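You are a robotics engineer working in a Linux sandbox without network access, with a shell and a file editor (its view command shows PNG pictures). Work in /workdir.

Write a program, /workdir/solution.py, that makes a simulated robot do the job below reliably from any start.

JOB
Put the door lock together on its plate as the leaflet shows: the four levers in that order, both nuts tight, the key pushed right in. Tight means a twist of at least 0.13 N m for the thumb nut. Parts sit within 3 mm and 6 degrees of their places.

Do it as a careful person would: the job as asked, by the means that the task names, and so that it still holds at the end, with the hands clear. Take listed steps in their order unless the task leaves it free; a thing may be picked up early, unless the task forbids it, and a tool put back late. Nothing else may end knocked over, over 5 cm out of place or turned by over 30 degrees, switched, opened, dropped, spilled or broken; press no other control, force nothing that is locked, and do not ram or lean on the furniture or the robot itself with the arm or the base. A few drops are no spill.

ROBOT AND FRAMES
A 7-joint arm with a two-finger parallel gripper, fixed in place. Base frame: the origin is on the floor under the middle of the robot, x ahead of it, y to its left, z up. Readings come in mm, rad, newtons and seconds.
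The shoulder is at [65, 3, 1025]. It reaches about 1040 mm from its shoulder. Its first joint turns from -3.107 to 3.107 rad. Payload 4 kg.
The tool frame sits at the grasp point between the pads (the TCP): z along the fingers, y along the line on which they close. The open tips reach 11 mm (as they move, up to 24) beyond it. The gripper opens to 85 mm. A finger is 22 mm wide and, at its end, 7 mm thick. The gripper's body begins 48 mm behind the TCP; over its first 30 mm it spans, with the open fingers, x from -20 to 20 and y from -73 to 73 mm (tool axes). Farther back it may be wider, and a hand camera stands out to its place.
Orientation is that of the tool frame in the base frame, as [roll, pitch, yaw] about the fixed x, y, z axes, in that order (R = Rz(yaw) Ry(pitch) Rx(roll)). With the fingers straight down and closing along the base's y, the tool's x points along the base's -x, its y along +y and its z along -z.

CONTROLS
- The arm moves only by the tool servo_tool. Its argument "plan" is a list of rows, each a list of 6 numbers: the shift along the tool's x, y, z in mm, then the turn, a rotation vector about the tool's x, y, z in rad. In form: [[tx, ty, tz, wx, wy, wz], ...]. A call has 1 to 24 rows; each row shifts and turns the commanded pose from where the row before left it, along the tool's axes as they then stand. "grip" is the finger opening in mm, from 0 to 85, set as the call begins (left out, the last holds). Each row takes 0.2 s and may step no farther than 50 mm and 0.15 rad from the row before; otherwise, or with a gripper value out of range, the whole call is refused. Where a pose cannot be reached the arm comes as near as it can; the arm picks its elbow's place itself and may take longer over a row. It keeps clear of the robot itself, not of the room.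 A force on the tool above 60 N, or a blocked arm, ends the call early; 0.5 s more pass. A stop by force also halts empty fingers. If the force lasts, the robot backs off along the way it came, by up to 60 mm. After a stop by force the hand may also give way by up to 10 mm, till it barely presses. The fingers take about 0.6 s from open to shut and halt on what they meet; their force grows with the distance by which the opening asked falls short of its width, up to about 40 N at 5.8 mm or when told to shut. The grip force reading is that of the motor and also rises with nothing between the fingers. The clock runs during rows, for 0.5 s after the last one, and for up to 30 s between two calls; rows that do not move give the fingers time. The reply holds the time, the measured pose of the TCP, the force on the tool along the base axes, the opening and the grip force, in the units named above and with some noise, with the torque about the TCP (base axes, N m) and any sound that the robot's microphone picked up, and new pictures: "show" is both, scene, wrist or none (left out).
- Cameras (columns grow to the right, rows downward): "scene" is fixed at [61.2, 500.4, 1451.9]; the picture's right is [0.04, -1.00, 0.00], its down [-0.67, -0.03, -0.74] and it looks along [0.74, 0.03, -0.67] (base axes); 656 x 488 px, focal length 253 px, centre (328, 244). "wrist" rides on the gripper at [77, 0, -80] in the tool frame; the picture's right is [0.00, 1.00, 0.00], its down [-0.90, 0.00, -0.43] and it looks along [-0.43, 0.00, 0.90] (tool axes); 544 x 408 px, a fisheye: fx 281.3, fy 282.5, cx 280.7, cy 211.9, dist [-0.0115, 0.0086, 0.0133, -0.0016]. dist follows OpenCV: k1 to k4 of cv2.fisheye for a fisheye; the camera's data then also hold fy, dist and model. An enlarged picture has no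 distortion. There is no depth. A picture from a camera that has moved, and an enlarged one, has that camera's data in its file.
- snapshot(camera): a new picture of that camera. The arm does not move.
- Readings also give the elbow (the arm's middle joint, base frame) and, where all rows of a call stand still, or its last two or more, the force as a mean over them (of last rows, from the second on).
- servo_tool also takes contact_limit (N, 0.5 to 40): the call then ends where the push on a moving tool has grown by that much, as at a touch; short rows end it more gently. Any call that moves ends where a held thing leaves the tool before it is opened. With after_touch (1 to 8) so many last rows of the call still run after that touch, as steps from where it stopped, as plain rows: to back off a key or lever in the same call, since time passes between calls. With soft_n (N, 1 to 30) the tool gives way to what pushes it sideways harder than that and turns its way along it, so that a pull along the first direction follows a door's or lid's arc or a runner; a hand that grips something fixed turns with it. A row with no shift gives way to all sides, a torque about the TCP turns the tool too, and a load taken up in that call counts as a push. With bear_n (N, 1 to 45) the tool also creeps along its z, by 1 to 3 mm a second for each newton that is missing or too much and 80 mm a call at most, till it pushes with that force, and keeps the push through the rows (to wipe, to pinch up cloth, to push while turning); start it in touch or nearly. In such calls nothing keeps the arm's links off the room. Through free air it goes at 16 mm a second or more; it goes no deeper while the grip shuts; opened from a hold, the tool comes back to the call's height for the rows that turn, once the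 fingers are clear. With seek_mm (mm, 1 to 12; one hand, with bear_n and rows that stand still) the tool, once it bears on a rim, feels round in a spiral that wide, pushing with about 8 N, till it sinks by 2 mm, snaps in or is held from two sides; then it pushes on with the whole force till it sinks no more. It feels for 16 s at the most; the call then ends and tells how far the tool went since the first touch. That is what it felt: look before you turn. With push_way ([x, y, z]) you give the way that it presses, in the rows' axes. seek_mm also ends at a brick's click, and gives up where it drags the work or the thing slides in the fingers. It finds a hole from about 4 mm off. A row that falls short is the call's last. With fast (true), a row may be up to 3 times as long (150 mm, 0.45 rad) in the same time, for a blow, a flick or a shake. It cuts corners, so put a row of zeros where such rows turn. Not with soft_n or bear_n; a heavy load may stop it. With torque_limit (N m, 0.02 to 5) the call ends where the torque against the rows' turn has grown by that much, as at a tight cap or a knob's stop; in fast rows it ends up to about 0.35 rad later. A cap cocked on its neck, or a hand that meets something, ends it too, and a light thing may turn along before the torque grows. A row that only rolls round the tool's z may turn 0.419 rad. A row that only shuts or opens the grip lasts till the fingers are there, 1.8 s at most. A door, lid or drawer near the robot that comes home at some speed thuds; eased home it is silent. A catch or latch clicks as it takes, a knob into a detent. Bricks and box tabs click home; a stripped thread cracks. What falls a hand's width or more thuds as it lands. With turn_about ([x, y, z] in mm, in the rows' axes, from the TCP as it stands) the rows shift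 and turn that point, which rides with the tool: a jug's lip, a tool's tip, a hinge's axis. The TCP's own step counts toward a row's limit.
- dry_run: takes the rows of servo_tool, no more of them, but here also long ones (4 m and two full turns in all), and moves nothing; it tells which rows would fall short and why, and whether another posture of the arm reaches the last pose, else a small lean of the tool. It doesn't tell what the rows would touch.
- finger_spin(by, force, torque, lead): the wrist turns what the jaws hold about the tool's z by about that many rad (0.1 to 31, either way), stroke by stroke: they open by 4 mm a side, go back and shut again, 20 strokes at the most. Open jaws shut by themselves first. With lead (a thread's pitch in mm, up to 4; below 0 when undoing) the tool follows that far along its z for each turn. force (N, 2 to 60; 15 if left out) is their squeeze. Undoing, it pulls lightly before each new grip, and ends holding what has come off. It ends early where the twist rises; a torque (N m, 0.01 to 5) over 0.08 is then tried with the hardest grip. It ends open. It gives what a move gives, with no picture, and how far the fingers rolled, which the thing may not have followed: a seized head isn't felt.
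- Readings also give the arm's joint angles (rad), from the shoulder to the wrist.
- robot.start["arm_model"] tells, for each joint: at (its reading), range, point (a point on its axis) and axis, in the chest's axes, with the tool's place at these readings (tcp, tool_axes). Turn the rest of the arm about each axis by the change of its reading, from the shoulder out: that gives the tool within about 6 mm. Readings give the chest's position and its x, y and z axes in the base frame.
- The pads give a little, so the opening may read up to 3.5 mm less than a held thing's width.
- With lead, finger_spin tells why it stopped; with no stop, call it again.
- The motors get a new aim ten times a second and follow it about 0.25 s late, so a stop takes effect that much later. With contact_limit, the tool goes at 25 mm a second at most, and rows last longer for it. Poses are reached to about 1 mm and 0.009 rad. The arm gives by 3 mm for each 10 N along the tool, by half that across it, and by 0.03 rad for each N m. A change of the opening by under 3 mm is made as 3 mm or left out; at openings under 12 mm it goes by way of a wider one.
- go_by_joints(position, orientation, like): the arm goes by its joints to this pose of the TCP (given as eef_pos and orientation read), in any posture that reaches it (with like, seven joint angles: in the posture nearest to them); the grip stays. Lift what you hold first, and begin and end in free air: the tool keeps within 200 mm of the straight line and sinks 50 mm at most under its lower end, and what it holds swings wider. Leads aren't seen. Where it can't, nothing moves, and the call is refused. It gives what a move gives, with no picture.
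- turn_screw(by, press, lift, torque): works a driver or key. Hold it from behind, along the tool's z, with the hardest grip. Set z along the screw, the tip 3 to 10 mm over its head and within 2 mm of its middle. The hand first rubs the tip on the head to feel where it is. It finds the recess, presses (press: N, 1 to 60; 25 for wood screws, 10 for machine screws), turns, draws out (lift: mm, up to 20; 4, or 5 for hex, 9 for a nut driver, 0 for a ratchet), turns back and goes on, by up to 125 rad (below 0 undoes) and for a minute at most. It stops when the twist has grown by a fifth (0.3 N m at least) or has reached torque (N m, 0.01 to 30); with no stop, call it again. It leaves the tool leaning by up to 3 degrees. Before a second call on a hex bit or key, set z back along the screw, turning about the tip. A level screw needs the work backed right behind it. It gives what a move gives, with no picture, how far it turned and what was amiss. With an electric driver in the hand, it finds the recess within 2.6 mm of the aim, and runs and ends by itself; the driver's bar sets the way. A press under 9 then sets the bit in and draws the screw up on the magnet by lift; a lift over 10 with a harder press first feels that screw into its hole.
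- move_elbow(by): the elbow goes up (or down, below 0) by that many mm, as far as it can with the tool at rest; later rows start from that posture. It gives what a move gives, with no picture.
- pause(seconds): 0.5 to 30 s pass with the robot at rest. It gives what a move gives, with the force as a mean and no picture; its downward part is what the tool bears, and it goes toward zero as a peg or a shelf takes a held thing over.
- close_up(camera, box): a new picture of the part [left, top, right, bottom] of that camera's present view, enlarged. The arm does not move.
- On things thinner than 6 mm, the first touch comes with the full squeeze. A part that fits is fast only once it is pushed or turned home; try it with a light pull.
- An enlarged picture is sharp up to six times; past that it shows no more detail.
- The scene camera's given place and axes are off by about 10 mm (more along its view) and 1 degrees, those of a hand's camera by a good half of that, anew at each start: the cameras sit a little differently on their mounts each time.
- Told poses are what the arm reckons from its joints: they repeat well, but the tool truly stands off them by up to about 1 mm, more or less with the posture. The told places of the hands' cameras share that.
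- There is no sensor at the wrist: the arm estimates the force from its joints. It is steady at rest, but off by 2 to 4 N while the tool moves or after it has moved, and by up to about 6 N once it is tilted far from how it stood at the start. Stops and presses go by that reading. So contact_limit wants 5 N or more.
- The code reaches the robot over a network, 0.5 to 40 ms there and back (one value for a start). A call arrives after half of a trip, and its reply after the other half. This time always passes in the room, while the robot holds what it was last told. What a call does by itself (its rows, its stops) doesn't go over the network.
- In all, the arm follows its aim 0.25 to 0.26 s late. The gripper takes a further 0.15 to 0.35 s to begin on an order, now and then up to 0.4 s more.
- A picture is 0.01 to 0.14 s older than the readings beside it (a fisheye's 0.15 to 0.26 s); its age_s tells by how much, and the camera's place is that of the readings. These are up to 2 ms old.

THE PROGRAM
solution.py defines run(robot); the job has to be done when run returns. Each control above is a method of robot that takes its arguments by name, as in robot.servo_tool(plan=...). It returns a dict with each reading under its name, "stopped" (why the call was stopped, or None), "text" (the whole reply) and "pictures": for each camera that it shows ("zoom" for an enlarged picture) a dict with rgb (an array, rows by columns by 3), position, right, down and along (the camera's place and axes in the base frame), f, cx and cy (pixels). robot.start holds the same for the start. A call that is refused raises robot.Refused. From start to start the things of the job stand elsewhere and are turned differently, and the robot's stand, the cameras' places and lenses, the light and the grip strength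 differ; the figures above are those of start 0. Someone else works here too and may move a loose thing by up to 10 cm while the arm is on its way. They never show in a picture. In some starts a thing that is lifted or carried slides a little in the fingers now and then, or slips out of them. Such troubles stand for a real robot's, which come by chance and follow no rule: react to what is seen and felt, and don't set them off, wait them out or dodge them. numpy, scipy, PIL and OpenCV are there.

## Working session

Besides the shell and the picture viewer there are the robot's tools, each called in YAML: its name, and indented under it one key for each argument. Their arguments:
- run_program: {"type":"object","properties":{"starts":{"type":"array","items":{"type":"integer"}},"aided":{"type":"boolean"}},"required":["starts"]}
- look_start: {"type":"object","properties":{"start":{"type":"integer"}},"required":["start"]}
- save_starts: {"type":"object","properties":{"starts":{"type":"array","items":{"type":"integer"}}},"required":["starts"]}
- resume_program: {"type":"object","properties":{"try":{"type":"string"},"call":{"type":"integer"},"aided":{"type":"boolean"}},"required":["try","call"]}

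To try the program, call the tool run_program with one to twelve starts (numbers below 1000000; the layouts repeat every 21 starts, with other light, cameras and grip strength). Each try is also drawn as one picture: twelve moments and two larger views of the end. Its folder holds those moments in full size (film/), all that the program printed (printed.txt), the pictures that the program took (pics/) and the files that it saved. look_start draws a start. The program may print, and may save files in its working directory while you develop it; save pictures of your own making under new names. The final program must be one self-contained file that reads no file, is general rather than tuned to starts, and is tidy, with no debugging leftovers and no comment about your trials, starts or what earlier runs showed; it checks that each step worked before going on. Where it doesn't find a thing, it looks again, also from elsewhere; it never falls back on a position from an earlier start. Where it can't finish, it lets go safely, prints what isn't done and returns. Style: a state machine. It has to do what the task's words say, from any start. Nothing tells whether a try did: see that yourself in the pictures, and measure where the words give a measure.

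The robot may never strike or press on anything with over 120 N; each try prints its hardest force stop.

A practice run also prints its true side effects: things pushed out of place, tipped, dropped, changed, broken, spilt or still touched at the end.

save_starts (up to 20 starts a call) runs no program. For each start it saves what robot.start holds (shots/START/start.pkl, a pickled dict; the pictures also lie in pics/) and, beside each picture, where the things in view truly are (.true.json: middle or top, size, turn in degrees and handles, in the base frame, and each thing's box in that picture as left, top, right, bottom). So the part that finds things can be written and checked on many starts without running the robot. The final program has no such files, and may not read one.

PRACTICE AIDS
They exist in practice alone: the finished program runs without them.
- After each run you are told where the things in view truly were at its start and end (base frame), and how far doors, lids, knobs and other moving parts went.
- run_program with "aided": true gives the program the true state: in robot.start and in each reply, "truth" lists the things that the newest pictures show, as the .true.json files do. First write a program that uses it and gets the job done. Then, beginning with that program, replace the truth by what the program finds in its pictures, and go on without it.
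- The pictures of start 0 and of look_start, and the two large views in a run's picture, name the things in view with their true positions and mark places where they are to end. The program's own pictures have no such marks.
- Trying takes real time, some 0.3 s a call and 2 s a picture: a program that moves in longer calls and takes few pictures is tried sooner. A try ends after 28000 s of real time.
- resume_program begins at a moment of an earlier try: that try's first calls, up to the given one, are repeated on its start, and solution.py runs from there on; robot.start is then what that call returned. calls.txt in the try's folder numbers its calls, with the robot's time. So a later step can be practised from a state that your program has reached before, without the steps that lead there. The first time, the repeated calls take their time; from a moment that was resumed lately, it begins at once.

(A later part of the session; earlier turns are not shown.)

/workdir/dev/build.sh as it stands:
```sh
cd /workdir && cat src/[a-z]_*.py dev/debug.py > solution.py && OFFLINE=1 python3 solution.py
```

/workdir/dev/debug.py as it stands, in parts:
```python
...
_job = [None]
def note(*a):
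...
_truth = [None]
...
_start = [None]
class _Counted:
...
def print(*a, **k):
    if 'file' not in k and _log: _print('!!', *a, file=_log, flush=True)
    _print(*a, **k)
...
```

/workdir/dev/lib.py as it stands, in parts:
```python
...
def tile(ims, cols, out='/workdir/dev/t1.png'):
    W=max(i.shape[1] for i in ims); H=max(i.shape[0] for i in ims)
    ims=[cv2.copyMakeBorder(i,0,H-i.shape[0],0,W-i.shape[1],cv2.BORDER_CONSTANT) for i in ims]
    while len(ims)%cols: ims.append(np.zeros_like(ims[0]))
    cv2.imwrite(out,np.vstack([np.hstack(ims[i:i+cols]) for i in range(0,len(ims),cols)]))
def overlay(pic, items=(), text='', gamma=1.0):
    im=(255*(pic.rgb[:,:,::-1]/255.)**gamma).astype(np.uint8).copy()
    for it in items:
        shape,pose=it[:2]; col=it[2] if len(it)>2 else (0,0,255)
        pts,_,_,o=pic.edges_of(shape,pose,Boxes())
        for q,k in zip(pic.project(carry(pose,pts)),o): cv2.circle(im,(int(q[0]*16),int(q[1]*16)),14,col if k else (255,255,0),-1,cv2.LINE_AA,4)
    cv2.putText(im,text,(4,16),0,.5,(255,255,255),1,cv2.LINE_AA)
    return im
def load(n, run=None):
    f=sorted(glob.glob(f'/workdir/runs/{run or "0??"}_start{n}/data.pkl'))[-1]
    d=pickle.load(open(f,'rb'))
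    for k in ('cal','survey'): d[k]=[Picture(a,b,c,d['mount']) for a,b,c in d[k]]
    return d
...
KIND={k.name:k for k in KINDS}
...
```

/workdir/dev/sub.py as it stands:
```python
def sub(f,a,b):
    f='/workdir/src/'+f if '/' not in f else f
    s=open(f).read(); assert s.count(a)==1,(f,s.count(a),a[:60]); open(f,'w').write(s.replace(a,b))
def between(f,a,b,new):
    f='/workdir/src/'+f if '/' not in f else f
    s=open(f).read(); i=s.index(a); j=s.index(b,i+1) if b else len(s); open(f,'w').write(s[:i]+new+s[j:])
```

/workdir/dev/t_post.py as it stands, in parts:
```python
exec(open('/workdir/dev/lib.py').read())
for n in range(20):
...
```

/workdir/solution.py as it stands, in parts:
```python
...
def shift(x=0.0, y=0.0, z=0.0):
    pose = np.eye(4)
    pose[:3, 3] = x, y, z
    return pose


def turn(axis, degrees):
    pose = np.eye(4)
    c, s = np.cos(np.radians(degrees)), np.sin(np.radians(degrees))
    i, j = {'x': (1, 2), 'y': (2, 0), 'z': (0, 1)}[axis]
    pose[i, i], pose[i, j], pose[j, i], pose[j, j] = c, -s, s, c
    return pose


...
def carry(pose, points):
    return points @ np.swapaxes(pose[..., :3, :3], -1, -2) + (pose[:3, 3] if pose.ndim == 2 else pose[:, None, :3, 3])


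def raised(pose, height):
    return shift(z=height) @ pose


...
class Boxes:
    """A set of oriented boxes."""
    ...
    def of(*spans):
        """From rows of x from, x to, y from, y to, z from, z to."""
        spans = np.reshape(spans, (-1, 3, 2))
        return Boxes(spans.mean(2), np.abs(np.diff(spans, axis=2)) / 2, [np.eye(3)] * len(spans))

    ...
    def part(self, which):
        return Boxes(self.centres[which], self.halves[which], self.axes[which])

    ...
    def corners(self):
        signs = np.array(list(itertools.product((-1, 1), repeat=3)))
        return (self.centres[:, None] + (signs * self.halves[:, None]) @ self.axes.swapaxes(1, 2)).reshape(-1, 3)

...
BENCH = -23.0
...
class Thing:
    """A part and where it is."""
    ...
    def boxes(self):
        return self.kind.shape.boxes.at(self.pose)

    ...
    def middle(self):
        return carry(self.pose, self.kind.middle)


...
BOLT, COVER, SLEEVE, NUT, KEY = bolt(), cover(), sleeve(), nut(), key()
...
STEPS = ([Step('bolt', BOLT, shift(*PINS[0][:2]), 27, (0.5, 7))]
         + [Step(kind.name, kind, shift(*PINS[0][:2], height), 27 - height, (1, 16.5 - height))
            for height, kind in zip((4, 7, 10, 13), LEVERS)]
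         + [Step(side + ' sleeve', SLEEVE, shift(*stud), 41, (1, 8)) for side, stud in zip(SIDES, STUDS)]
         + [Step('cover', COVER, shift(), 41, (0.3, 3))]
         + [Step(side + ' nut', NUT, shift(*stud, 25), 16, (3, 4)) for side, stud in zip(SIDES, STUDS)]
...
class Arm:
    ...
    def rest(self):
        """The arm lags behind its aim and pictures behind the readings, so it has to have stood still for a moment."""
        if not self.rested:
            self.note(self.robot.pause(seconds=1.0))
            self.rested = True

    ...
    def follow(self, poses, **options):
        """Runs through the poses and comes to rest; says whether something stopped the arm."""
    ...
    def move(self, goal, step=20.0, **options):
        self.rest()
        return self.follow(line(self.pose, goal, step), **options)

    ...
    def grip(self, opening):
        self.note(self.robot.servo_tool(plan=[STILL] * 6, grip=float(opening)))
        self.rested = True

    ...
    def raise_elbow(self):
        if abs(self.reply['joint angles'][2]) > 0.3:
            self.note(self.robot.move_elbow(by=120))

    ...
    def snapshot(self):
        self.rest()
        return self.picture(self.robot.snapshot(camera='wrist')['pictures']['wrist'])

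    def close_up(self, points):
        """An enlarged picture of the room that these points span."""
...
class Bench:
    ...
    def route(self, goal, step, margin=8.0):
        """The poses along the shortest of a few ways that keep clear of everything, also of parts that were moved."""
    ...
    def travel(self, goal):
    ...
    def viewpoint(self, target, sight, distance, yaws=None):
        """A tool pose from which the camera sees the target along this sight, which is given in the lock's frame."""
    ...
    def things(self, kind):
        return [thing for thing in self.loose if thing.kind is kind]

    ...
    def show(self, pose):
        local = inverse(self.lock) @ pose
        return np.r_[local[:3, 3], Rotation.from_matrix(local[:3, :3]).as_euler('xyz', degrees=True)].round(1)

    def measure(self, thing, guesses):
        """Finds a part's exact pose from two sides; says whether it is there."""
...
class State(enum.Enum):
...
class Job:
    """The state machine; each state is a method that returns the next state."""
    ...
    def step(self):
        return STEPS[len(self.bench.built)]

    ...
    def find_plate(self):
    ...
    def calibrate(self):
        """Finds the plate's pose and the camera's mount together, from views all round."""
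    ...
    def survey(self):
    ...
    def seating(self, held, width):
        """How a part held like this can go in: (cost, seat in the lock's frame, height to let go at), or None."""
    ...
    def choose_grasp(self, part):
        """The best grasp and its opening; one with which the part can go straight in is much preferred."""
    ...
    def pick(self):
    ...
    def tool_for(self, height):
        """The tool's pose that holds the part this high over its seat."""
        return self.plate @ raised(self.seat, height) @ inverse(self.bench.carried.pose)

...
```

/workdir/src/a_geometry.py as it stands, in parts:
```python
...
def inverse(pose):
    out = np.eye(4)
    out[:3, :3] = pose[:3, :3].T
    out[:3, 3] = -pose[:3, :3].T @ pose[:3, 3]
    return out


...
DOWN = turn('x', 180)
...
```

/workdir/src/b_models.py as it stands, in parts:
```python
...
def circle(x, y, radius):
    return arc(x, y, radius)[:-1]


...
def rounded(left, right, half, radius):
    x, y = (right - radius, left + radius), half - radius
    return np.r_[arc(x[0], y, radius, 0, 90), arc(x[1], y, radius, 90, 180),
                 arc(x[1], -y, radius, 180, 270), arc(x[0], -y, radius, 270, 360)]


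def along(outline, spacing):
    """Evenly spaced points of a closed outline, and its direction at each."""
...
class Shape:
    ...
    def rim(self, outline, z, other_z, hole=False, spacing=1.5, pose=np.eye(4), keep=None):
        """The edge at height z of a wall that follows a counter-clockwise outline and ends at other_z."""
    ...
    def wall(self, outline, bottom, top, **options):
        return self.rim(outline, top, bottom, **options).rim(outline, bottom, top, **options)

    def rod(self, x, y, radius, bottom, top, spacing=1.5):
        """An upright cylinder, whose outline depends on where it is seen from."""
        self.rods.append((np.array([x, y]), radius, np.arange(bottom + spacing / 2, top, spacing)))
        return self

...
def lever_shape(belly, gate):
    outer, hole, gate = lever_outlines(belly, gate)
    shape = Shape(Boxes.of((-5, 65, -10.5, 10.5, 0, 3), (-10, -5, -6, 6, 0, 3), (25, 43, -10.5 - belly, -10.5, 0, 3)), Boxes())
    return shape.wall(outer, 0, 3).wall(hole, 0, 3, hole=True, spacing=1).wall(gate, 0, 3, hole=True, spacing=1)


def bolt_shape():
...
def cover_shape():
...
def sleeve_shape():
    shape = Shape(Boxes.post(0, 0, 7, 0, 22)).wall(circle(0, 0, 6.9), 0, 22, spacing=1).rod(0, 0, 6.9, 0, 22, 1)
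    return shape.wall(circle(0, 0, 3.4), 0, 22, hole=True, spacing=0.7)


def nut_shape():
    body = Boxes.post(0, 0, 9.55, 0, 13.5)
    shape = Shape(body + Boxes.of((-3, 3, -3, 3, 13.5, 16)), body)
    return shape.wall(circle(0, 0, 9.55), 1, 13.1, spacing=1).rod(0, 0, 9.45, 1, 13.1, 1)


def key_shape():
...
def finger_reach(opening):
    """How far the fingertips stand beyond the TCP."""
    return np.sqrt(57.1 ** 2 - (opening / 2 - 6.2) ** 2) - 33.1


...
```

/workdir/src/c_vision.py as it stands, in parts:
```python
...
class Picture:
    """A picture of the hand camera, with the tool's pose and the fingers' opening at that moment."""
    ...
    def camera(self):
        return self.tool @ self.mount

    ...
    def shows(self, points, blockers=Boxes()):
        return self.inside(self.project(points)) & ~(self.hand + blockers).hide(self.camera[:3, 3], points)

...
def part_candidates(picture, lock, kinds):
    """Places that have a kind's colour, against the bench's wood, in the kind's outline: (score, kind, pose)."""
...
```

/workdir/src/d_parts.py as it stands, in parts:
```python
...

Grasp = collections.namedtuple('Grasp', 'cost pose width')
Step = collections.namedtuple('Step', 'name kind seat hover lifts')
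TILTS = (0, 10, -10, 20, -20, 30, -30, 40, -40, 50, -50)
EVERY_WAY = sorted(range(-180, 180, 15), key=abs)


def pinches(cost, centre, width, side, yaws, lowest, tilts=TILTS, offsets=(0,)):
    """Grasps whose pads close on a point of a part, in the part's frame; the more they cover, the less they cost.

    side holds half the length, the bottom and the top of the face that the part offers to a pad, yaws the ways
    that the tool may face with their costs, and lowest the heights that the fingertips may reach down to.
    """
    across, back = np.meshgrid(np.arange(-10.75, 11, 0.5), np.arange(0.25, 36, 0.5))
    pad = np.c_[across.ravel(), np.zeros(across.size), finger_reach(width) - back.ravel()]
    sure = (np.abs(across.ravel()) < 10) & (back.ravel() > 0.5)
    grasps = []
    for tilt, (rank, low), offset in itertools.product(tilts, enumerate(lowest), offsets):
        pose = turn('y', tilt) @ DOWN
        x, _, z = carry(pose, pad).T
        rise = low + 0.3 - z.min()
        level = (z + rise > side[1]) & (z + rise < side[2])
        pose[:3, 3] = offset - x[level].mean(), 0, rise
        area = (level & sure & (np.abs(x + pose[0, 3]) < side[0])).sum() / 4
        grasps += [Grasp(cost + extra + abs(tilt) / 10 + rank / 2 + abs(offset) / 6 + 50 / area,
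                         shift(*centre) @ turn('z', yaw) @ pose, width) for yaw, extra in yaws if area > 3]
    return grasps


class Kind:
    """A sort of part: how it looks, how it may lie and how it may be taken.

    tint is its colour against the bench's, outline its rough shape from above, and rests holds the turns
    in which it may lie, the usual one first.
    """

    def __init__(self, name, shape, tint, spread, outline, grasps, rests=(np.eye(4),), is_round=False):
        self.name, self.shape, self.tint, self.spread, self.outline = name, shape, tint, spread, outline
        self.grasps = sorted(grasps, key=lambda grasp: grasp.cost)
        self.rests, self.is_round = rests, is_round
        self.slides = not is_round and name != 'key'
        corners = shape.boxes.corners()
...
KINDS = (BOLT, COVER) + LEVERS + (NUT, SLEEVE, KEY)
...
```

View /workdir/dev/t1.png

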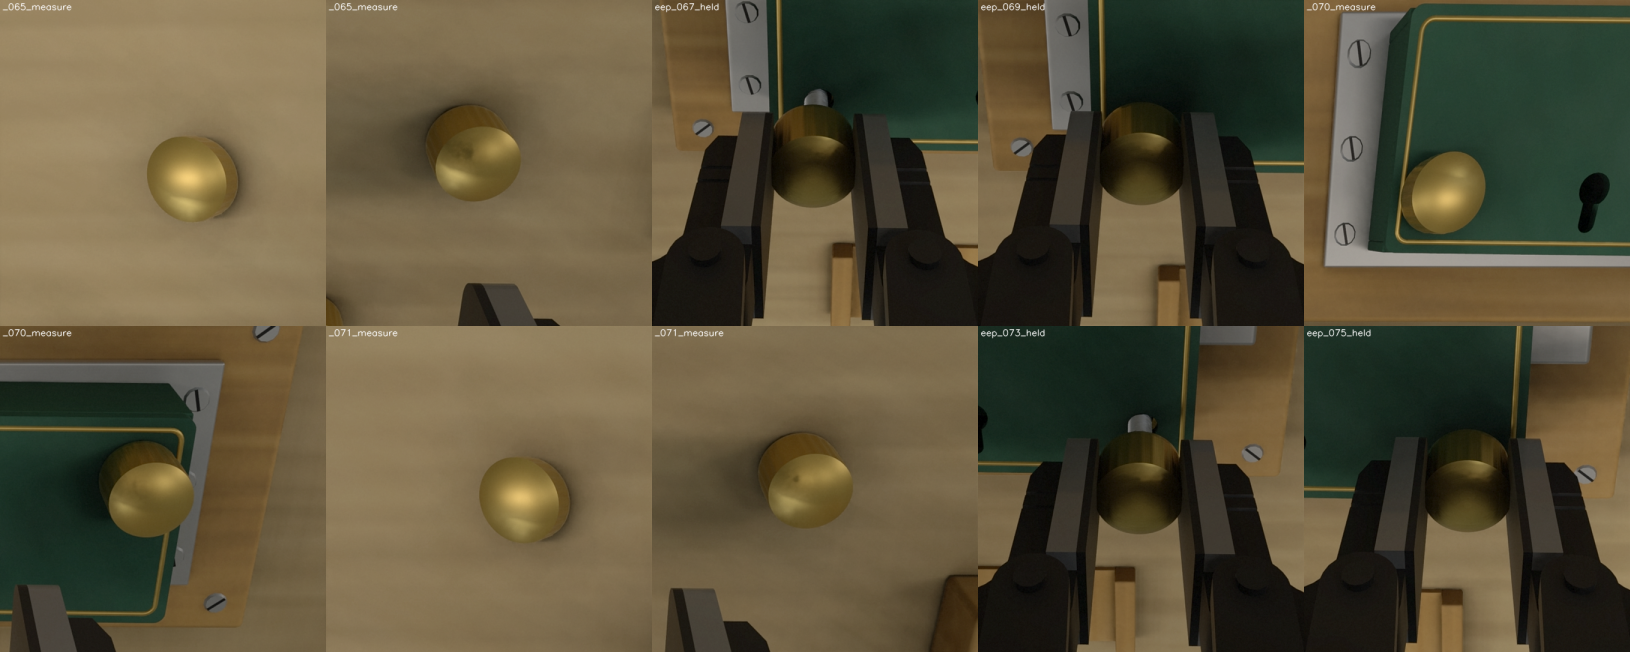

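```bash
cd /workdir && cat > dev/exp_drop.py <<'E'

import random
def run(robot):
    _start[0] = robot.start
    r = _Counted(robot); job = Job(r); _job[0] = job; arm, bench = job.arm, job.bench
    rnd = random.Random(int(abs(robot.start['eef_pos'][0] * 10)))
    job.find_plate(); job.calibrate(); job.survey()
    out = []
    global STEPS
    ALL = list(STEPS)
    order = [10, 8, 5, 9, 6, 1, 3, 0, 7]
    for i in order:
        try:
            STEPS[:] = [ALL[i]] + [s for s in ALL if s is not ALL[i]]
            fresh = [t for t in bench.things(ALL[i].kind) if not hasattr(t, 'dropped')]
            if not fresh: continue
            job.part = fresh[0]; kind = job.part.kind
            if not bench.measure(job.part, []): continue
            cost, *job.plan = job.choose_grasp(job.part)
            if cost == np.inf: continue
            if job.pick() is not State.ALIGN: continue
            job.plate = bench.lock; job.seat = job.step.seat
            s = job.seating(bench.carried.pose, job.width)
            if s: job.seat = s[1]
            arm.raise_elbow(); arm.rest()
            way = bench.route(job.tool_for(job.step.hover), 18)
            n = rnd.randrange(1, len(way) + 1)
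            arm.follow(way[:n])
            at = arm.pose @ bench.carried.pose
            nxt = way[n:n + 3]
            arm.follow(nxt, grip=float(min(85, job.width + 12))) if nxt else arm.grip(min(85, job.width + 12))
            bench.carried = None
            arm.move(raised(arm.pose, 45), 8)
            place = carry(at, kind.middle); place[2] = bench.lock[2, 3] + BENCH
            bench.travel(bench.viewpoint(place, (0.05, 0.05), 280))
            wide = arm.snapshot()
            names = [t for t in _truth[0] if t['name'].endswith(kind.name) and 'knurled' not in t['name']]
            names = [t for t in names if all(np.linalg.norm(o.middle[:2] - t['centre'][:2]) > 4 for o in bench.things(kind))]
            rec = dict(kind=kind.name, at=at, lock=bench.lock, wide=(wide.data, wide.tool, wide.opening, wide.mount), loose=[(t.kind.name, t.pose) for t in bench.loose], close=[], truth=None)
            if names:
                t = min(names, key=lambda t: np.linalg.norm(place - t['centre'])); c = np.array(t['centre'], float)
                rec['truth'] = t
                note('DROPPED', kind.name, 'from', bench.show(shift(*carry(at, kind.middle)))[:3], 'to', bench.show(shift(*c))[:3], 'tilt', t['tilt'])
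                half = np.linalg.norm(np.ptp(kind.shape.boxes.corners(), axis=0)) / 2
                for sight in ((0.3, 0.05), (-0.3, 0.5)):
                    pose = bench.viewpoint(c, sight, 200)
                    if pose is None: continue
                    bench.travel(pose)
                    p = arm.close_up(Boxes.of((-half - 10, half + 10, -half - 10, half + 10, -8, 8)).at(shift(*c)).corners())
                    rec['close'].append((p.data, p.tool, p.opening, p.mount))
                rec['truth'] = min([t for t in _truth[0] if t['name'] == rec['truth']['name']], key=lambda t: np.linalg.norm(c - t['centre']), default=t)
                thing = Thing(kind, shift(*c) @ turn('z', t['yaw']) @ shift(*-kind.middle)); thing.dropped = True
                if kind is KEY: thing.pose = raised(thing.pose, -28)
                bench.loose.append(thing)
            else:
                note('DROPPED', kind.name, 'from', bench.show(shift(*carry(at, kind.middle)))[:3], 'not in view')
            out.append(rec); pickle.dump(out, open('drops.pkl', 'wb'))
        except (Trouble, robot.Refused) as e:
            note('trouble', e); bench.carried = None; arm.grip(min(85, arm.opening + 10)); arm.move(raised(arm.pose, 40), 8)
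E
cat src/[a-z]_*.py dev/debug.py dev/exp_drop.py > solution.py; OFFLINE=1 python3 solution.py
```

```text
(no output)
```

run_program:
  starts: [9,10,11,12]
  aided: true

```text
start 9: the program ran to its end; ended at 589 s after 307 calls; force stops 0; side effects: none; picture: runs/038_start9/film.png
truly, at the start (base frame, mm): lock bolt middle [260.0, 529.0, 746.0], turned -4.0 degrees; brass lever middle [301.0, 680.0, 749.0], turned -39.0 degrees; blued lever middle [207.0, 616.0, 749.0], turned -49.0 degrees; copper lever middle [367.0, 743.0, 749.0], turned -59.0 degrees; black lever middle [264.0, 646.0, 749.0], turned -45.0 degrees; spacer sleeve middle [484.0, 629.0, 751.0], turned -120.0 degrees; spacer sleeve middle [660.0, 370.0, 751.0], turned -134.0 degrees; lock cover middle [592.0, 427.0, 752.0], turned -103.0 degrees; door key middle [557.0, 309.0, 775.0], turned -45.0 degrees; thumb nut middle [442.0, 378.0, 748.0], turned -27.0 degrees; thumb nut middle [462.0, 312.0, 748.0], turned -95.0 degrees; green drawer middle [663.0, 250.0, 784.0], turned -45.0 degrees
truly, at the end (base frame, mm): lock bolt middle [302.0, 537.0, 746.0], turned -14.0 degrees; brass lever middle [454.0, 536.0, 768.0], turned -42.0 degrees; blued lever middle [207.0, 616.0, 749.0], turned -49.0 degrees; copper lever middle [434.0, 571.0, 768.0], turned -45.0 degrees; black lever middle [264.0, 646.0, 749.0], turned -45.0 degrees; spacer sleeve middle [484.0, 629.0, 751.0], turned -120.0 degrees; spacer sleeve middle [452.0, 516.0, 821.0], turned -135.0 degrees; lock cover middle [562.0, 471.0, 752.0], turned -103.0 degrees; door key middle [519.0, 477.0, 745.0], turned 166.0 degrees; thumb nut middle [453.0, 518.0, 802.0], turned 62.0 degrees; thumb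 nut middle [456.0, 338.0, 748.0], turned -93.0 degrees; teal drawer middle [740.0, 327.0, 784.0], turned -45.0 degrees; green drawer middle [663.0, 250.0, 784.0], turned -45.0 degrees; cream drawer middle [839.0, 228.0, 784.0], turned -45.0 degrees; blue drawer middle [762.0, 151.0, 784.0], turned -45.0 degrees; leaflet middle [911.0, 350.0, 995.0], turned -45.0 degrees
the sleeve seems to have moved

start 10: the program ran to its end; ended at 699 s after 363 calls; force stops 0; side effects: none; picture: runs/038_start10/film.png
truly, at the start (base frame, mm): lock bolt middle [468.0, 256.0, 746.0], turned 47.0 degrees; brass lever middle [377.0, 548.0, 749.0], turned -45.0 degrees; blued lever middle [258.0, 434.0, 746.0], turned -75.0 degrees; copper lever middle [417.0, 615.0, 749.0], turned -36.0 degrees; black lever middle [355.0, 498.0, 749.0], turned -46.0 degrees; spacer sleeve middle [520.0, 515.0, 751.0], turned -131.0 degrees; spacer sleeve middle [530.0, 236.0, 751.0], turned 123.0 degrees; lock cover middle [686.0, 293.0, 752.0], turned 73.0 degrees; door key middle [628.0, 168.0, 775.0], turned -45.0 degrees; thumb nut middle [591.0, 326.0, 748.0], turned -131.0 degrees; thumb nut middle [609.0, 88.0, 748.0], turned 140.0 degrees; leaflet middle [638.0, 553.0, 995.0], turned -45.0 degrees; green drawer middle [733.0, 108.0, 784.0], turned -45.0 degrees; teal drawer middle [811.0, 186.0, 784.0], turned -45.0 degrees
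truly, at the end (base frame, mm): lock bolt middle [542.0, 285.0, 752.0], turned -149.0 degrees; brass lever middle [390.0, 528.0, 750.0], turned -52.0 degrees; blued lever middle [258.0, 434.0, 746.0], turned -75.0 degrees; copper lever middle [408.0, 591.0, 749.0], turned -51.0 degrees; black lever middle [355.0, 498.0, 749.0], turned -46.0 degrees; spacer sleeve middle [605.0, 429.0, 746.0], turned 121.0 degrees; spacer sleeve middle [495.0, 340.0, 751.0], turned 169.0 degrees; lock cover middle [524.0, 378.0, 788.0], turned -75.0 degrees; door key middle [527.0, 480.0, 758.0], turned 111.0 degrees; thumb nut middle [599.0, 306.0, 749.0], turned -114.0 degrees; thumb nut middle [605.0, 353.0, 748.0], turned 153.0 degrees; leaflet middle [638.0, 553.0, 995.0], turned -45.0 degrees; green drawer middle [733.0, 108.0, 784.0], turned -45.0 degrees; teal drawer middle [811.0, 186.0, 784.0], turned -45.0 degrees; blue drawer middle [832.0, 9.0, 784.0], turned -45.0 degrees; cream drawer middle [910.0, 87.0, 784.0], turned -45.0 degrees

start 11: the program ran to its end; ended at 440 s after 225 calls; force stops 0; side effects: none; picture: runs/038_start11/film.png
truly, at the start (base frame, mm): lock bolt middle [360.0, 367.0, 752.0], turned 152.0 degrees; brass lever middle [388.0, 556.0, 749.0], turned -45.0 degrees; blued lever middle [291.0, 462.0, 749.0], turned -45.0 degrees; copper lever middle [465.0, 582.0, 748.0], turned -41.0 degrees; black lever middle [348.0, 494.0, 749.0], turned -40.0 degrees; spacer sleeve middle [462.0, 366.0, 751.0], turned 136.0 degrees; spacer sleeve middle [543.0, 235.0, 751.0], turned 46.0 degrees; lock cover middle [647.0, 385.0, 752.0], turned 112.0 degrees; door key middle [628.0, 168.0, 775.0], turned -45.0 degrees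; thumb nut middle [485.0, 262.0, 748.0], turned 41.0 degrees; thumb nut middle [603.0, 320.0, 748.0], turned -155.0 degrees; leaflet middle [638.0, 553.0, 995.0], turned -45.0 degrees
truly, at the end (base frame, mm): lock bolt middle [524.0, 414.0, 780.0], turned -39.0 degrees; brass lever middle [476.0, 441.0, 771.0], turned -38.0 degrees; blued lever middle [291.0, 462.0, 749.0], turned -45.0 degrees; copper lever middle [465.0, 582.0, 748.0], turned -41.0 degrees; black lever middle [348.0, 494.0, 749.0], turned -40.0 degrees; spacer sleeve middle [462.0, 366.0, 751.0], turned 136.0 degrees; spacer sleeve middle [488.0, 312.0, 746.0], turned -111.0 degrees; lock cover middle [647.0, 385.0, 752.0], turned 112.0 degrees; door key middle [628.0, 168.0, 775.0], turned -45.0 degrees; thumb nut middle [485.0, 262.0, 748.0], turned 41.0 degrees; thumb nut middle [523.0, 376.0, 802.0], turned -59.0 degrees; green drawer middle [733.0, 108.0, 784.0], turned -45.0 degrees; teal drawer middle [811.0, 186.0, 784.0], turned -45.0 degrees; leaflet middle [638.0, 553.0, 995.0], turned -45.0 degrees; blue drawer middle [832.0, 9.0, 784.0], turned -45.0 degrees; cream drawer middle [910.0, 87.0, 784.0], turned -45.0 degrees
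the key seems to have moved
the nut seems to have moved
the sleeve seems to have moved

start 12: the program ran to its end; ended at 466 s after 261 calls; force stops 0; side effects: none; picture: runs/038_start12/film.png
truly, at the start (base frame, mm): lock bolt middle [274.0, 416.0, 746.0], turned -31.0 degrees; brass lever middle [376.0, 545.0, 749.0], turned -41.0 degrees; blued lever middle [294.0, 462.0, 749.0], turned -48.0 degrees; copper lever middle [442.0, 611.0, 748.0], turned -51.0 degrees; black lever middle [329.0, 506.0, 749.0], turned -47.0 degrees; spacer sleeve middle [790.0, 282.0, 751.0], turned -172.0 degrees; spacer sleeve middle [482.0, 327.0, 751.0], turned -52.0 degrees; lock cover middle [630.0, 309.0, 752.0], turned 48.0 degrees; door key middle [628.0, 168.0, 775.0], turned -45.0 degrees; thumb nut middle [484.0, 238.0, 748.0], turned -180.0 degrees; thumb nut middle [519.0, 188.0, 748.0], turned -126.0 degrees; leaflet middle [633.0, 559.0, 995.0], turned -45.0 degrees; knurled nut middle [78.0, 552.0, 749.0], turned 135.0 degrees; knurled nut middle [117.0, 590.0, 749.0], turned 135.0 degrees; brass cap middle [159.0, 633.0, 746.0], turned 135.0 degrees
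truly, at the end (base frame, mm): lock bolt middle [276.0, 421.0, 746.0], turned -30.0 degrees; brass lever middle [463.0, 459.0, 764.0], turned -50.0 degrees; blued lever middle [294.0, 462.0, 749.0], turned -48.0 degrees; copper lever middle [442.0, 611.0, 748.0], turned -51.0 degrees; black lever middle [329.0, 506.0, 749.0], turned -47.0 degrees; spacer sleeve middle [790.0, 282.0, 751.0], turned -172.0 degrees; spacer sleeve middle [482.0, 326.0, 751.0], turned -52.0 degrees; lock cover middle [497.0, 416.0, 790.0], turned -40.0 degrees; door key middle [472.0, 342.0, 747.0], turned 85.0 degrees; thumb nut middle [492.0, 267.0, 748.0], turned -162.0 degrees; thumb nut middle [461.0, 438.0, 802.0], turned -29.0 degrees; leaflet middle [633.0, 559.0, 995.0], turned -45.0 degrees; green drawer middle [733.0, 108.0, 784.0], turned -45.0 degrees; teal drawer middle [811.0, 186.0, 784.0], turned -45.0 degrees; blue drawer middle [832.0, 9.0, 784.0], turned -45.0 degrees; cream drawer middle [910.0, 87.0, 784.0], turned -45.0 degrees
```

```bash
cd /workdir && sh dev/build.sh; grep -h -E "DROPPED|trouble" runs/038*/log.txt | sort | cut -c8-100; grep -B1 "seems to" runs/038*/log.txt | grep last | cut -c6-110; python3 - <<'E'
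exec(open('/workdir/dev/lib.py').read())
ims=[]
for f in sorted(glob.glob('/workdir/runs/038_*/drops.pkl')):
    for i,r in enumerate(pickle.load(open(f,'rb'))):
        if r['close']:
            ims.append((r['kind'][-5:],cv2.resize(overlay(Picture(*r['close'][-1]),[],'',.75),(240,240),interpolation=cv2.INTER_AREA)))
            cv2.putText(ims[-1][1],f.split('start')[1].split('/')[0]+':%d t%d'%(i,r['truth']['tilt']),(3,14),0,.5,(255,255,255),1)
ims.sort(key=lambda a:a[0]); tile([i for _,i in ims],7)
print(r['truth'])
E
```

```text
 bolt from [ -80.5 -115.3   63.5] to [ -77.  -106.9  -17.2] tilt 0
 bolt from [ 75.6 -57.7  41.7] to [122.  -66.7 -11.4] tilt 175
 bolt from [-160.3 -161.5   10. ] to [-160.7 -158.3  -17.3] tilt 0
 bolt from [13.3 13.  59.8] to [16.7 13.1 16.7] tilt 14
 brass lever from [-18.8  10.5  54.5] to [30.6  0.5  3.8] tilt 175
 brass lever from [-180.2    5.7   28.1] to [-156.5    1.1  -13.4] tilt 0
 brass lever from [-41.2  11.9  50.8] to [-36.1   2.7  10.7] tilt 65
 brass lever from [-75.4   6.5  55.8] to [-56.2   1.4   0.7] tilt 180
 copper lever from [-192.2   55.3   50.7] to [-187.6   58.8  -14.4] tilt 0
 copper lever from [-22.2  17.8  45.2] to [-7.6 10.4  4.8] tilt 16
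 cover from [ 0.4  0.1 84.2] to [-1.7 -4.7 26.7] tilt 15
 cover from [39.8  6.2 68.2] to [ 44.1 -12.7  24.6] tilt 12
 key from [  0.5 -15.2  74.8] to [-9.6 48.1  6.6] tilt 153
 key from [ 32.8 -23.8  81.8] to [ 33.3 -74.5 -16.3] tilt 87
 key from [ 66.5 -32.5  78.6] to [119.    3.9 -18.2] tilt 99
 nut from [ 103.7 -119.7   25.2] to [ 100.7 -113.1  -15.3] tilt 0
 nut from [ 196.5 -153.2   16.1] to [ 172.5 -139.   -15.2] tilt 0
 nut from [ 43.4 -14.2  50.2] to [ 43.3 -13.7  38.8] tilt 0
 nut from [ 44.4 -14.3  59.2] to [119.6  25.9 -15.4] tilt 180
 nut from [ 51.8 -12.5  64.5] to [ 43.5 -13.9  38.7] tilt 0
 nut from [-43.8 -13.6  49.5] to [-42.7 -14.8  38.7] tilt 0
 nut from [100.6  -4.3  43.6] to [83.8 -7.6  4.6] tilt 0
 sleeve from [ 44.3 -13.4  57.8] to [ 43.3 -13.7  57.8] tilt 0
 sleeve from [ 58.2 -66.8  43.5] to [ 52.  -60.9 -12.4] tilt 0
 sleeve from [ 9.2 20.1 54.5] to [ 66.5  80.3 -17.4] tilt 90
 sleeve from [108.4 -60.5  43.5] to [ 65.6 -83.4 -17.3] tilt 90
038_start11/log.txt-last look 0.51 [ 1.03  1.38 -0.06 -0.    0.   -0.01]
038_start11/log.txt-last look 1.02 [-1.87  1.96  0.03 -0.    0.    0.  ]
038_start11/log.txt-last look 1.1 [-2.03  1.78 -0.01 -0.   -0.    0.  ]
038_start9/log.txt-last look 0.0 [ 0. -0.  0.  0.  0.  0.]
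{'name': 'lock bolt', 'centre': [302.0, 537.0, 746.0], 'size': [121.0, 21.0, 13.0], 'yaw': -14.0, 'tilt': 0, 'foot_top_z': [740.0, 753.0]}
```

View /workdir/dev/t1.png

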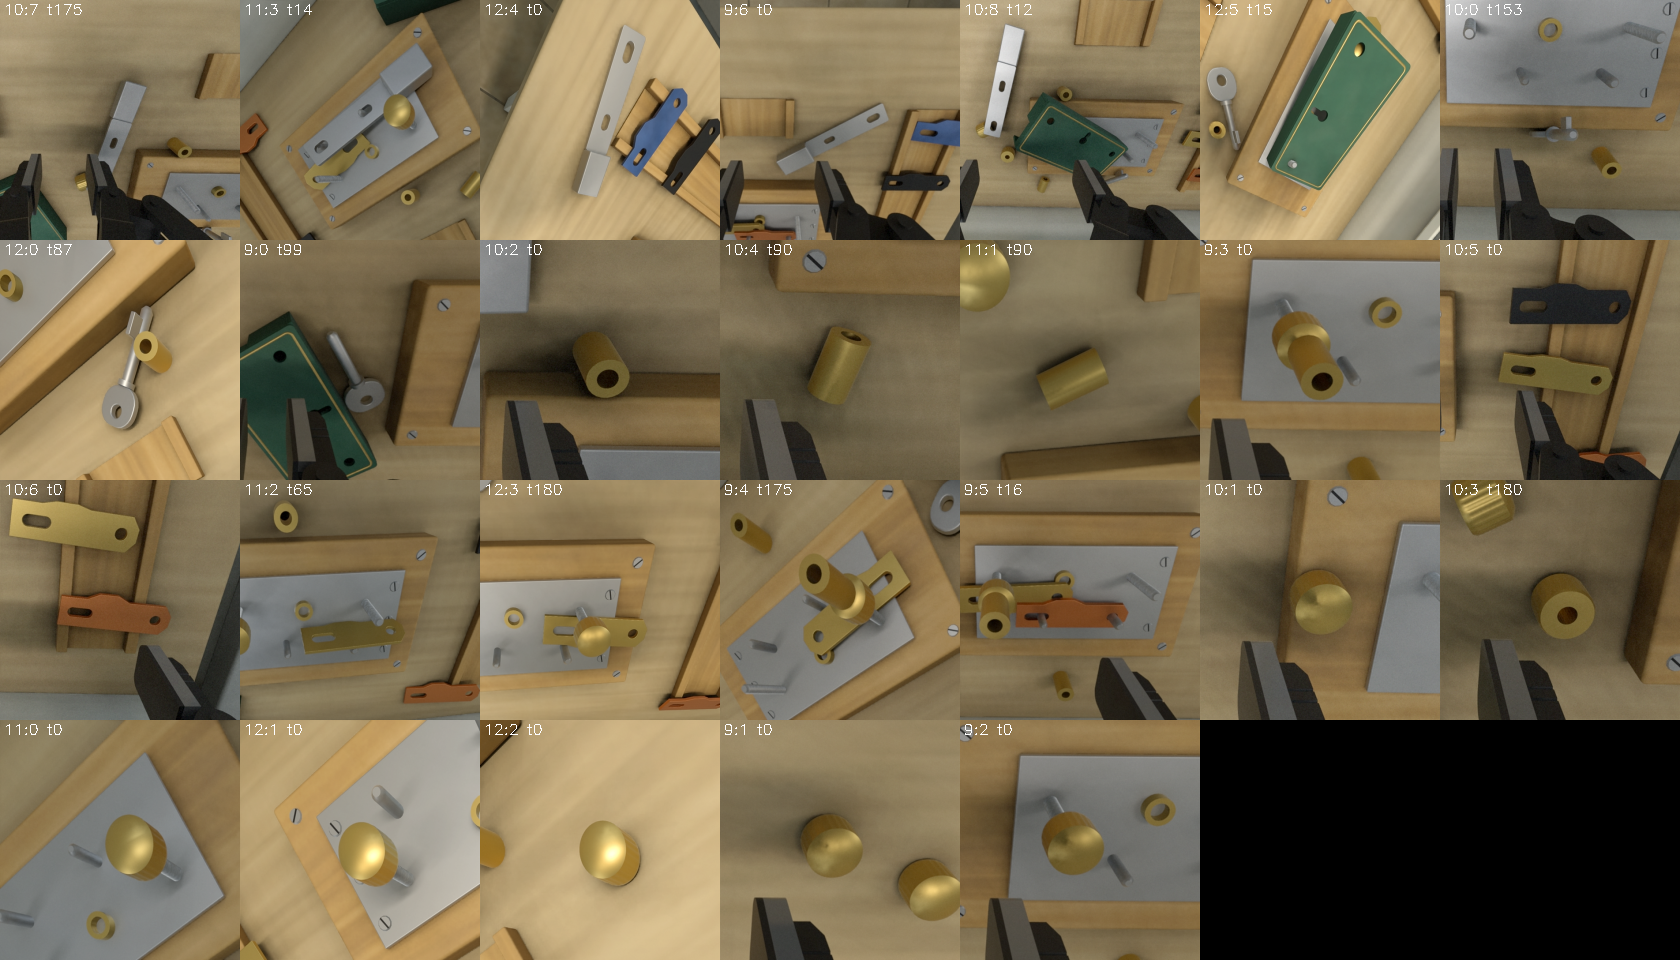

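```bash
cd /workdir && cp -r src /tmp/src_037 && cat > /tmp/e2.py <<'E'
exec(open('/workdir/dev/sub.py').read())
between('d_parts.py', "Grasp = collections", "KINDS = ", '''Grasp = collections.namedtuple('Grasp', 'cost pose width')
Step = collections.namedtuple('Step', 'name kind seat hover lifts')
TILTS = (0, 10, -10, 20, -20, 30, -30, 40, -40, 45, -45, 50, -50, 57, -57)
EVERY_WAY = sorted(range(-180, 180, 15), key=abs)
UPRIGHT, LYING, FLIPPED = np.eye(4), turn('y', 90), turn('y', 180)


def facing(x, y, z, yaws, roll=0):
    """Frames at a point of a part whose y axes are lines that the fingers may close along."""
    return [shift(x, y, z) @ turn('x', roll) @ turn('z', yaw) for yaw in yaws]


def pinches(cost, frames, width, face, lowest, tilts=TILTS, offsets=(0,), quarters=(0, 2)):
    """Grasps whose pads close on the origin of a frame, in the part's frame; the more they cover, the less they cost.

    face holds half the length and half the height of what the part offers to a pad, quarters the sides of that
    face that may be uppermost, and lowest the heights over its lower edge that the fingertips may reach down to.
    """
    across, back = np.meshgrid(np.arange(-10.75, 11, 0.5), np.arange(0.25, 36, 0.5))
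    pad = np.c_[across.ravel(), np.zeros(across.size), finger_reach(width) - back.ravel()]
    sure = (np.abs(across.ravel()) < 10) & (back.ravel() > 0.5)
    grasps = []
    for quarter, tilt in itertools.product(quarters, tilts):
        x, _, z = carry(turn('y', tilt) @ DOWN, pad).T
        length, height = face[::(-1) ** quarter]
        for (rank, low), offset in itertools.product(enumerate(lowest), offsets):
            rise = low + 0.3 - height - z.min()
            level = np.abs(z + rise) < height
            aside = offset - x[level].sum() / max(level.sum(), 1)
            area = (level & sure & (np.abs(x + aside) < length)).sum() / 4
            pose = turn('y', 90 * quarter) @ shift(aside, 0, rise) @ turn('y', tilt) @ DOWN
            grasps += [Grasp(cost + abs(tilt) / 10 + rank / 2 + abs(offset) / 6 + 50 / area, frame @ pose, width)
                       for frame in frames if area > 3]
    return grasps


class Kind:
    """A sort of part: how it looks, how it may lie and how it may be taken.

    tint is its colour against the bench's, within spread, and outline its rough shape from above.  rests holds
    the turns in which it may be put down, the best first, each with the lean from which it falls back into it.
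    leans holds the turns in which it lies about as long as it has not fallen.
    """

    def __init__(self, name, shape, tint, spread, outline, grasps, rests, leans=(UPRIGHT,), is_round=False):
        self.name, self.shape, self.tint, self.spread, self.outline = name, shape, tint, spread, outline
        self.grasps = sorted(grasps, key=lambda grasp: grasp.cost)
        self.rests, self.leans, self.is_round = rests, leans, is_round
        corners = shape.boxes.corners()
        self.middle, self.size = (corners.min(0) + corners.max(0)) / 2, np.ptp(corners, axis=0)
        self.is_flat = self.size[0] > 2 * self.size[2]

    def laid(self, rotation, place):
        """The pose in which the part, turned like this, has its lowest point level with the place and its middle over it."""
        pose = shift(*place) @ rotation @ shift(*-self.middle)
        return raised(pose, place[2] - self.shape.boxes.at(pose).corners()[:, 2].min())

    def guesses(self, place, yaw):
        """Poses in which the part may lie on this place, pointing about this way."""
        yaws = [yaw] if self.is_round else yaw + np.add.outer((0, 180), (0, -5, 5, -10, 10)).ravel()
        return [self.laid(turn('z', angle) @ lean, place) for lean in self.leans for angle in yaws]

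    def tumbles(self, place):
        """Poses in which the part may have come to lie on this place after a fall."""
        pitches = (0, 15, -15, 30, -30) + (() if self.is_flat else (50, -50, 70, -70, 90, -90))
        rolls = (0,) if self.is_round else sorted((0, 15, -15, 180, *range(30, 180, 30), *range(-30, -180, -30)), key=abs)
        return [self.laid(turn('z', yaw) @ turn('y', pitch) @ turn('x', roll) @ (UPRIGHT if self.is_flat else LYING), place)
                for pitch in pitches for roll in rolls
                for yaw in np.arange(0, 360, 360 / np.ceil(0.65 * max(*self.size, 30) * np.cos(np.radians(pitch))))]


class Thing:
    """A part and where it is."""

    def __init__(self, kind, pose, share=1.0, fallen=False):
        self.kind, self.pose, self.share, self.fallen = kind, pose, share, fallen

    @property
    def boxes(self):
        return self.kind.shape.boxes.at(self.pose)

    @property
    def middle(self):
        return carry(self.pose, self.kind.middle)


def lever(name, belly, gate, tint, spread):
    grasps = pinches(3, facing(27.5, 0, 1.5, (90, -90)), 75, (4, 1.5), (-4, -2.8, -1.7, -0.6, -0.1), range(-55, 56, 5),
                     (0, 2, -2, 4, -4), range(4))
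    for cost, place in ((0, 34), (1, 29), (1, 39), (2, 24), (2, 44), (3, 8), (4, 3), (3, 59), (4, 62)):
        bulge = belly * (20 < place < 48)
        grasps += pinches(cost, facing(place, -bulge / 2, 1.5, (0, 180)), 21 + bulge, (8, 1.5), (-2, -1.2, -0.5, 0.3))
    for place in (30, 15, 45, 0, 58):
        grasps += pinches(3, facing(place, 0, 1.5, (0, 180), 90), 3, (8, 10), (8, 14), quarters=range(4))
    leans = [turn(*lean) for lean in (('x', 0), ('x', 27), ('x', -27), ('y', 10), ('y', -10))]
    return Kind(name, lever_shape(belly, gate), tint, spread, rounded(-37, 37, 11, 3), grasps, ((UPRIGHT, 75), (FLIPPED, 45)), leans)


def bolt():
    grasps = pinches(2, facing(90, 0, 9, (90, -90)), 36, (10, 4), (0, 2), TILTS[:7], (0, 6, -6), (0, 1, 3))
    for (cost, place, top), (extra, yaw) in itertools.product(((0, 64, 4), (0.5, 72, 13), (1, 84, 13), (1.5, 98, 13), (3, 45, 4)),
                                                              ((0, 180), (1.5, 0))):
        grasps += pinches(cost + extra, facing(place, 0, top / 2, [yaw]), 20.8, (10, top / 2), (0.7, -0.5) if top == 4 else (1.5, 4))
    for place, top in ((90, 13), (55, 4), (25, 4)):
        grasps += pinches(3, facing(place, 0, top / 2, (0, 180), 90), top, (10, 10), (6, 12))
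    return Kind('bolt', bolt_shape(), (-0.14, 0.34, 0.25), (0.15, 0.16, 0.8), rounded(-60, 60, 10.5, 1), grasps,
                ((UPRIGHT, 75), (FLIPPED, 30)))


def cover():
    grasps = [grasp for x in (0, 15, -15, 30, -30)
              for grasp in pinches(abs(x) / 12, facing(x, 0, 12.5, (0, 180)), 58, (20, 12.5), (6, 13))]
    grasps += pinches(3, facing(0, 0, 12.5, (0, 180), 90), 25, (40, 29), (40,))
    return Kind('cover', cover_shape(), (-0.72, 0.1, -0.65), (0.25, 0.25, 0.7), rounded(-57, 57, 29, 3), grasps,
                ((UPRIGHT, 60), (FLIPPED, 30)))


def sleeve():
    frames = facing(0, 0, 11, EVERY_WAY)
    grasps = pinches(0, frames, 14, (3, 11), (7, 3, 12), quarters=[0])
    grasps += pinches(0, frames, 14, (3, 11), (-3.5, -1.5), quarters=(1, 3))
    return Kind('sleeve', sleeve_shape(), (0.04, -0.5, -0.1), (0.09, 0.28, 1.2), circle(0, 0, 8), grasps,
                ((UPRIGHT, 8), (LYING, 30), (inverse(LYING), 30)), is_round=True)


def nut():
    frames = facing(0, 0, 6.75, EVERY_WAY)
    grasps = pinches(0, frames, 19, (3, 6.75), (2.5, 5)) + pinches(0, frames, 19, (3, 6.75), (-4.5, -2), quarters=(1, 3))
    return Kind('nut', nut_shape(), (0.03, -0.4, 0.15), (0.09, 0.22, 1.0), circle(0, 0, 10), grasps,
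                ((UPRIGHT, 22), (LYING, 22), (inverse(LYING), 22)), is_round=True)


def key():
    grasps = pinches(0, facing(0, 0, 55, (0, 180)), 3.4, (10, 12), (3,), TILTS[:7], quarters=range(4))
    grasps += pinches(3, facing(0, 0, 54, (90, -90)), 26, (1.7, 4), (-4, -8), quarters=(0, 2))
    grasps += pinches(1, facing(0, 0, 54, (90, -90)), 26, (1.7, 4), (-2.4, -1.6, -0.8), quarters=(1, 3))
    for place, quarters in ((28, (1, 3)), (22, (1, 3)), (9, [2])):
        grasps += pinches(4, facing(0, 0, place, EVERY_WAY), 6.6, (1.5, 6), (-4, -3, -2), quarters=quarters)
    return Kind('key', key_shape(), (-0.14, 0.34, 0.2), (0.15, 0.2, 0.9), circle(0, 0, 8), grasps,
                ((turn('x', -90), 70), (turn('x', 90), 45)))


BOLT, COVER, SLEEVE, NUT, KEY = bolt(), cover(), sleeve(), nut(), key()
LEVERS = (lever('brass lever', 2, 45.1, (0.03, -0.4, 0.05), (0.08, 0.17, 0.7)),
          lever('blued lever', 5, 45.7, (-0.52, 0.85, -0.45), (0.25, 0.3, 0.9)),
          lever('copper lever', 4, 46.3, (0.48, -0.4, -0.5), (0.17, 0.25, 0.8)),
          lever('black lever', 3, 46.9, (-0.15, 0.35, -1.0), (0.15, 0.2, 0.5)))
''')
sub('b_models.py', '''    return shape.wall(circle(0, 0, 9.55), 1, 13.1, spacing=1).rod(0, 0, 9.45, 1, 13.1, 1)''',
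'''    shape.rim(circle(0, 0, 3.1), 0.3, 30, hole=True, spacing=0.7)
    return shape.wall(circle(0, 0, 9.55), 1, 13.1, spacing=1).rod(0, 0, 9.45, 1, 13.1, 1)''')
E
python3 /tmp/e2.py && cat > dev/t_hunt.py <<'E'
import time; t0=time.time()
exec(open('/workdir/dev/lib.py').read())
print('import',time.time()-t0,{k.name:(len(k.grasps),len(k.tumbles(np.zeros(3)))) for k in KINDS})
for f in sorted(glob.glob('/workdir/runs/038_*/drops.pkl')):
    for i,r in enumerate(pickle.load(open(f,'rb'))):
        if not r['truth']: continue
        k=KIND[r['kind']]; p=Picture(*r['wide']); c=np.array(r['truth']['centre'],float); eye=p.camera[:3,3]
        cs=part_candidates(p,r['lock'],[k])
        def miss(pose):
            d=pose[:3,3]-eye; q=eye+d*(c[2]-eye[2])/d[2]; return np.linalg.norm(q-c)
        print(f.split('start')[1].split('/')[0]+':%d'%i,k.name,r['truth']['tilt'],p.shows(c[None])[0],[(round(s,2),int(miss(q))) for s,_,q in cs])
E
python3 dev/t_hunt.py
```

```text
import 1.1535768508911133 {'bolt': (1212, 5194), 'cover': (660, 4886), 'brass lever': (7304, 3234), 'blued lever': (7304, 3234), 'copper lever': (7304, 3234), 'black lever': (7304, 3234), 'nut': (2880, 134), 'sleeve': (2520, 134), 'key': (5756, 4116)}
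10:0 key 153 True [(0.69, 4), (0.68, 240), (0.63, 201)]
10:1 nut 0 True [(0.79, 2), (0.4, 163), (0.36, 252), (0.31, 116)]
10:2 sleeve 0 True [(0.62, 188), (0.61, 263), (0.57, 277), (0.54, 212), (0.53, 238), (0.28, 4)]
10:3 nut 180 True [(0.65, 3), (0.64, 46), (0.64, 322), (0.61, 302), (0.5, 273), (0.26, 111)]
10:4 sleeve 90 False [(0.63, 281), (0.53, 261), (0.49, 229)]
10:5 brass lever 0 True [(0.32, 5)]
10:6 copper lever 0 True [(0.72, 1)]
10:7 bolt 175 True [(0.77, 1), (0.63, 140), (0.39, 125)]
10:8 cover 12 True [(0.87, 1), (0.32, 58), (0.28, 56)]
11:0 nut 0 True [(0.93, 1), (0.84, 98), (0.66, 194), (0.61, 178), (0.52, 155), (0.48, 52), (0.42, 121)]
11:1 sleeve 90 True [(0.92, 96), (0.75, 2), (0.73, 54), (0.53, 62)]
11:2 brass lever 65 True [(0.33, 4)]
11:3 bolt 14 True [(0.8, 45), (0.55, 21), (0.36, 71)]
12:0 key 87 True [(0.79, 243), (0.78, 16), (0.77, 163)]
12:1 nut 0 True [(0.86, 0), (0.62, 116), (0.58, 136), (0.57, 162), (0.5, 89)]
12:2 nut 0 True [(0.76, 1), (0.71, 227), (0.63, 323), (0.58, 305), (0.48, 280), (0.39, 63)]
12:3 brass lever 180 True [(0.36, 8)]
12:4 bolt 0 True [(0.81, 213), (0.8, 0), (0.39, 285)]
12:5 cover 15 True [(0.89, 3), (0.3, 53), (0.27, 60)]
9:0 key 99 True [(0.81, 20), (0.78, 280), (0.76, 215)]
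9:1 nut 0 True [(0.84, 2), (0.81, 42), (0.66, 397), (0.57, 379), (0.53, 352), (0.32, 310)]
9:2 nut 0 True [(0.89, 1), (0.78, 146), (0.65, 197), (0.57, 181), (0.52, 158), (0.41, 213)]
9:3 sleeve 0 True [(0.6, 87), (0.58, 182), (0.55, 3), (0.53, 142), (0.5, 166)]
9:4 brass lever 175 True [(0.47, 5)]
9:5 copper lever 16 True [(0.79, 1)]
9:6 bolt 0 True [(0.91, 2), (0.83, 118), (0.4, 181)]
```

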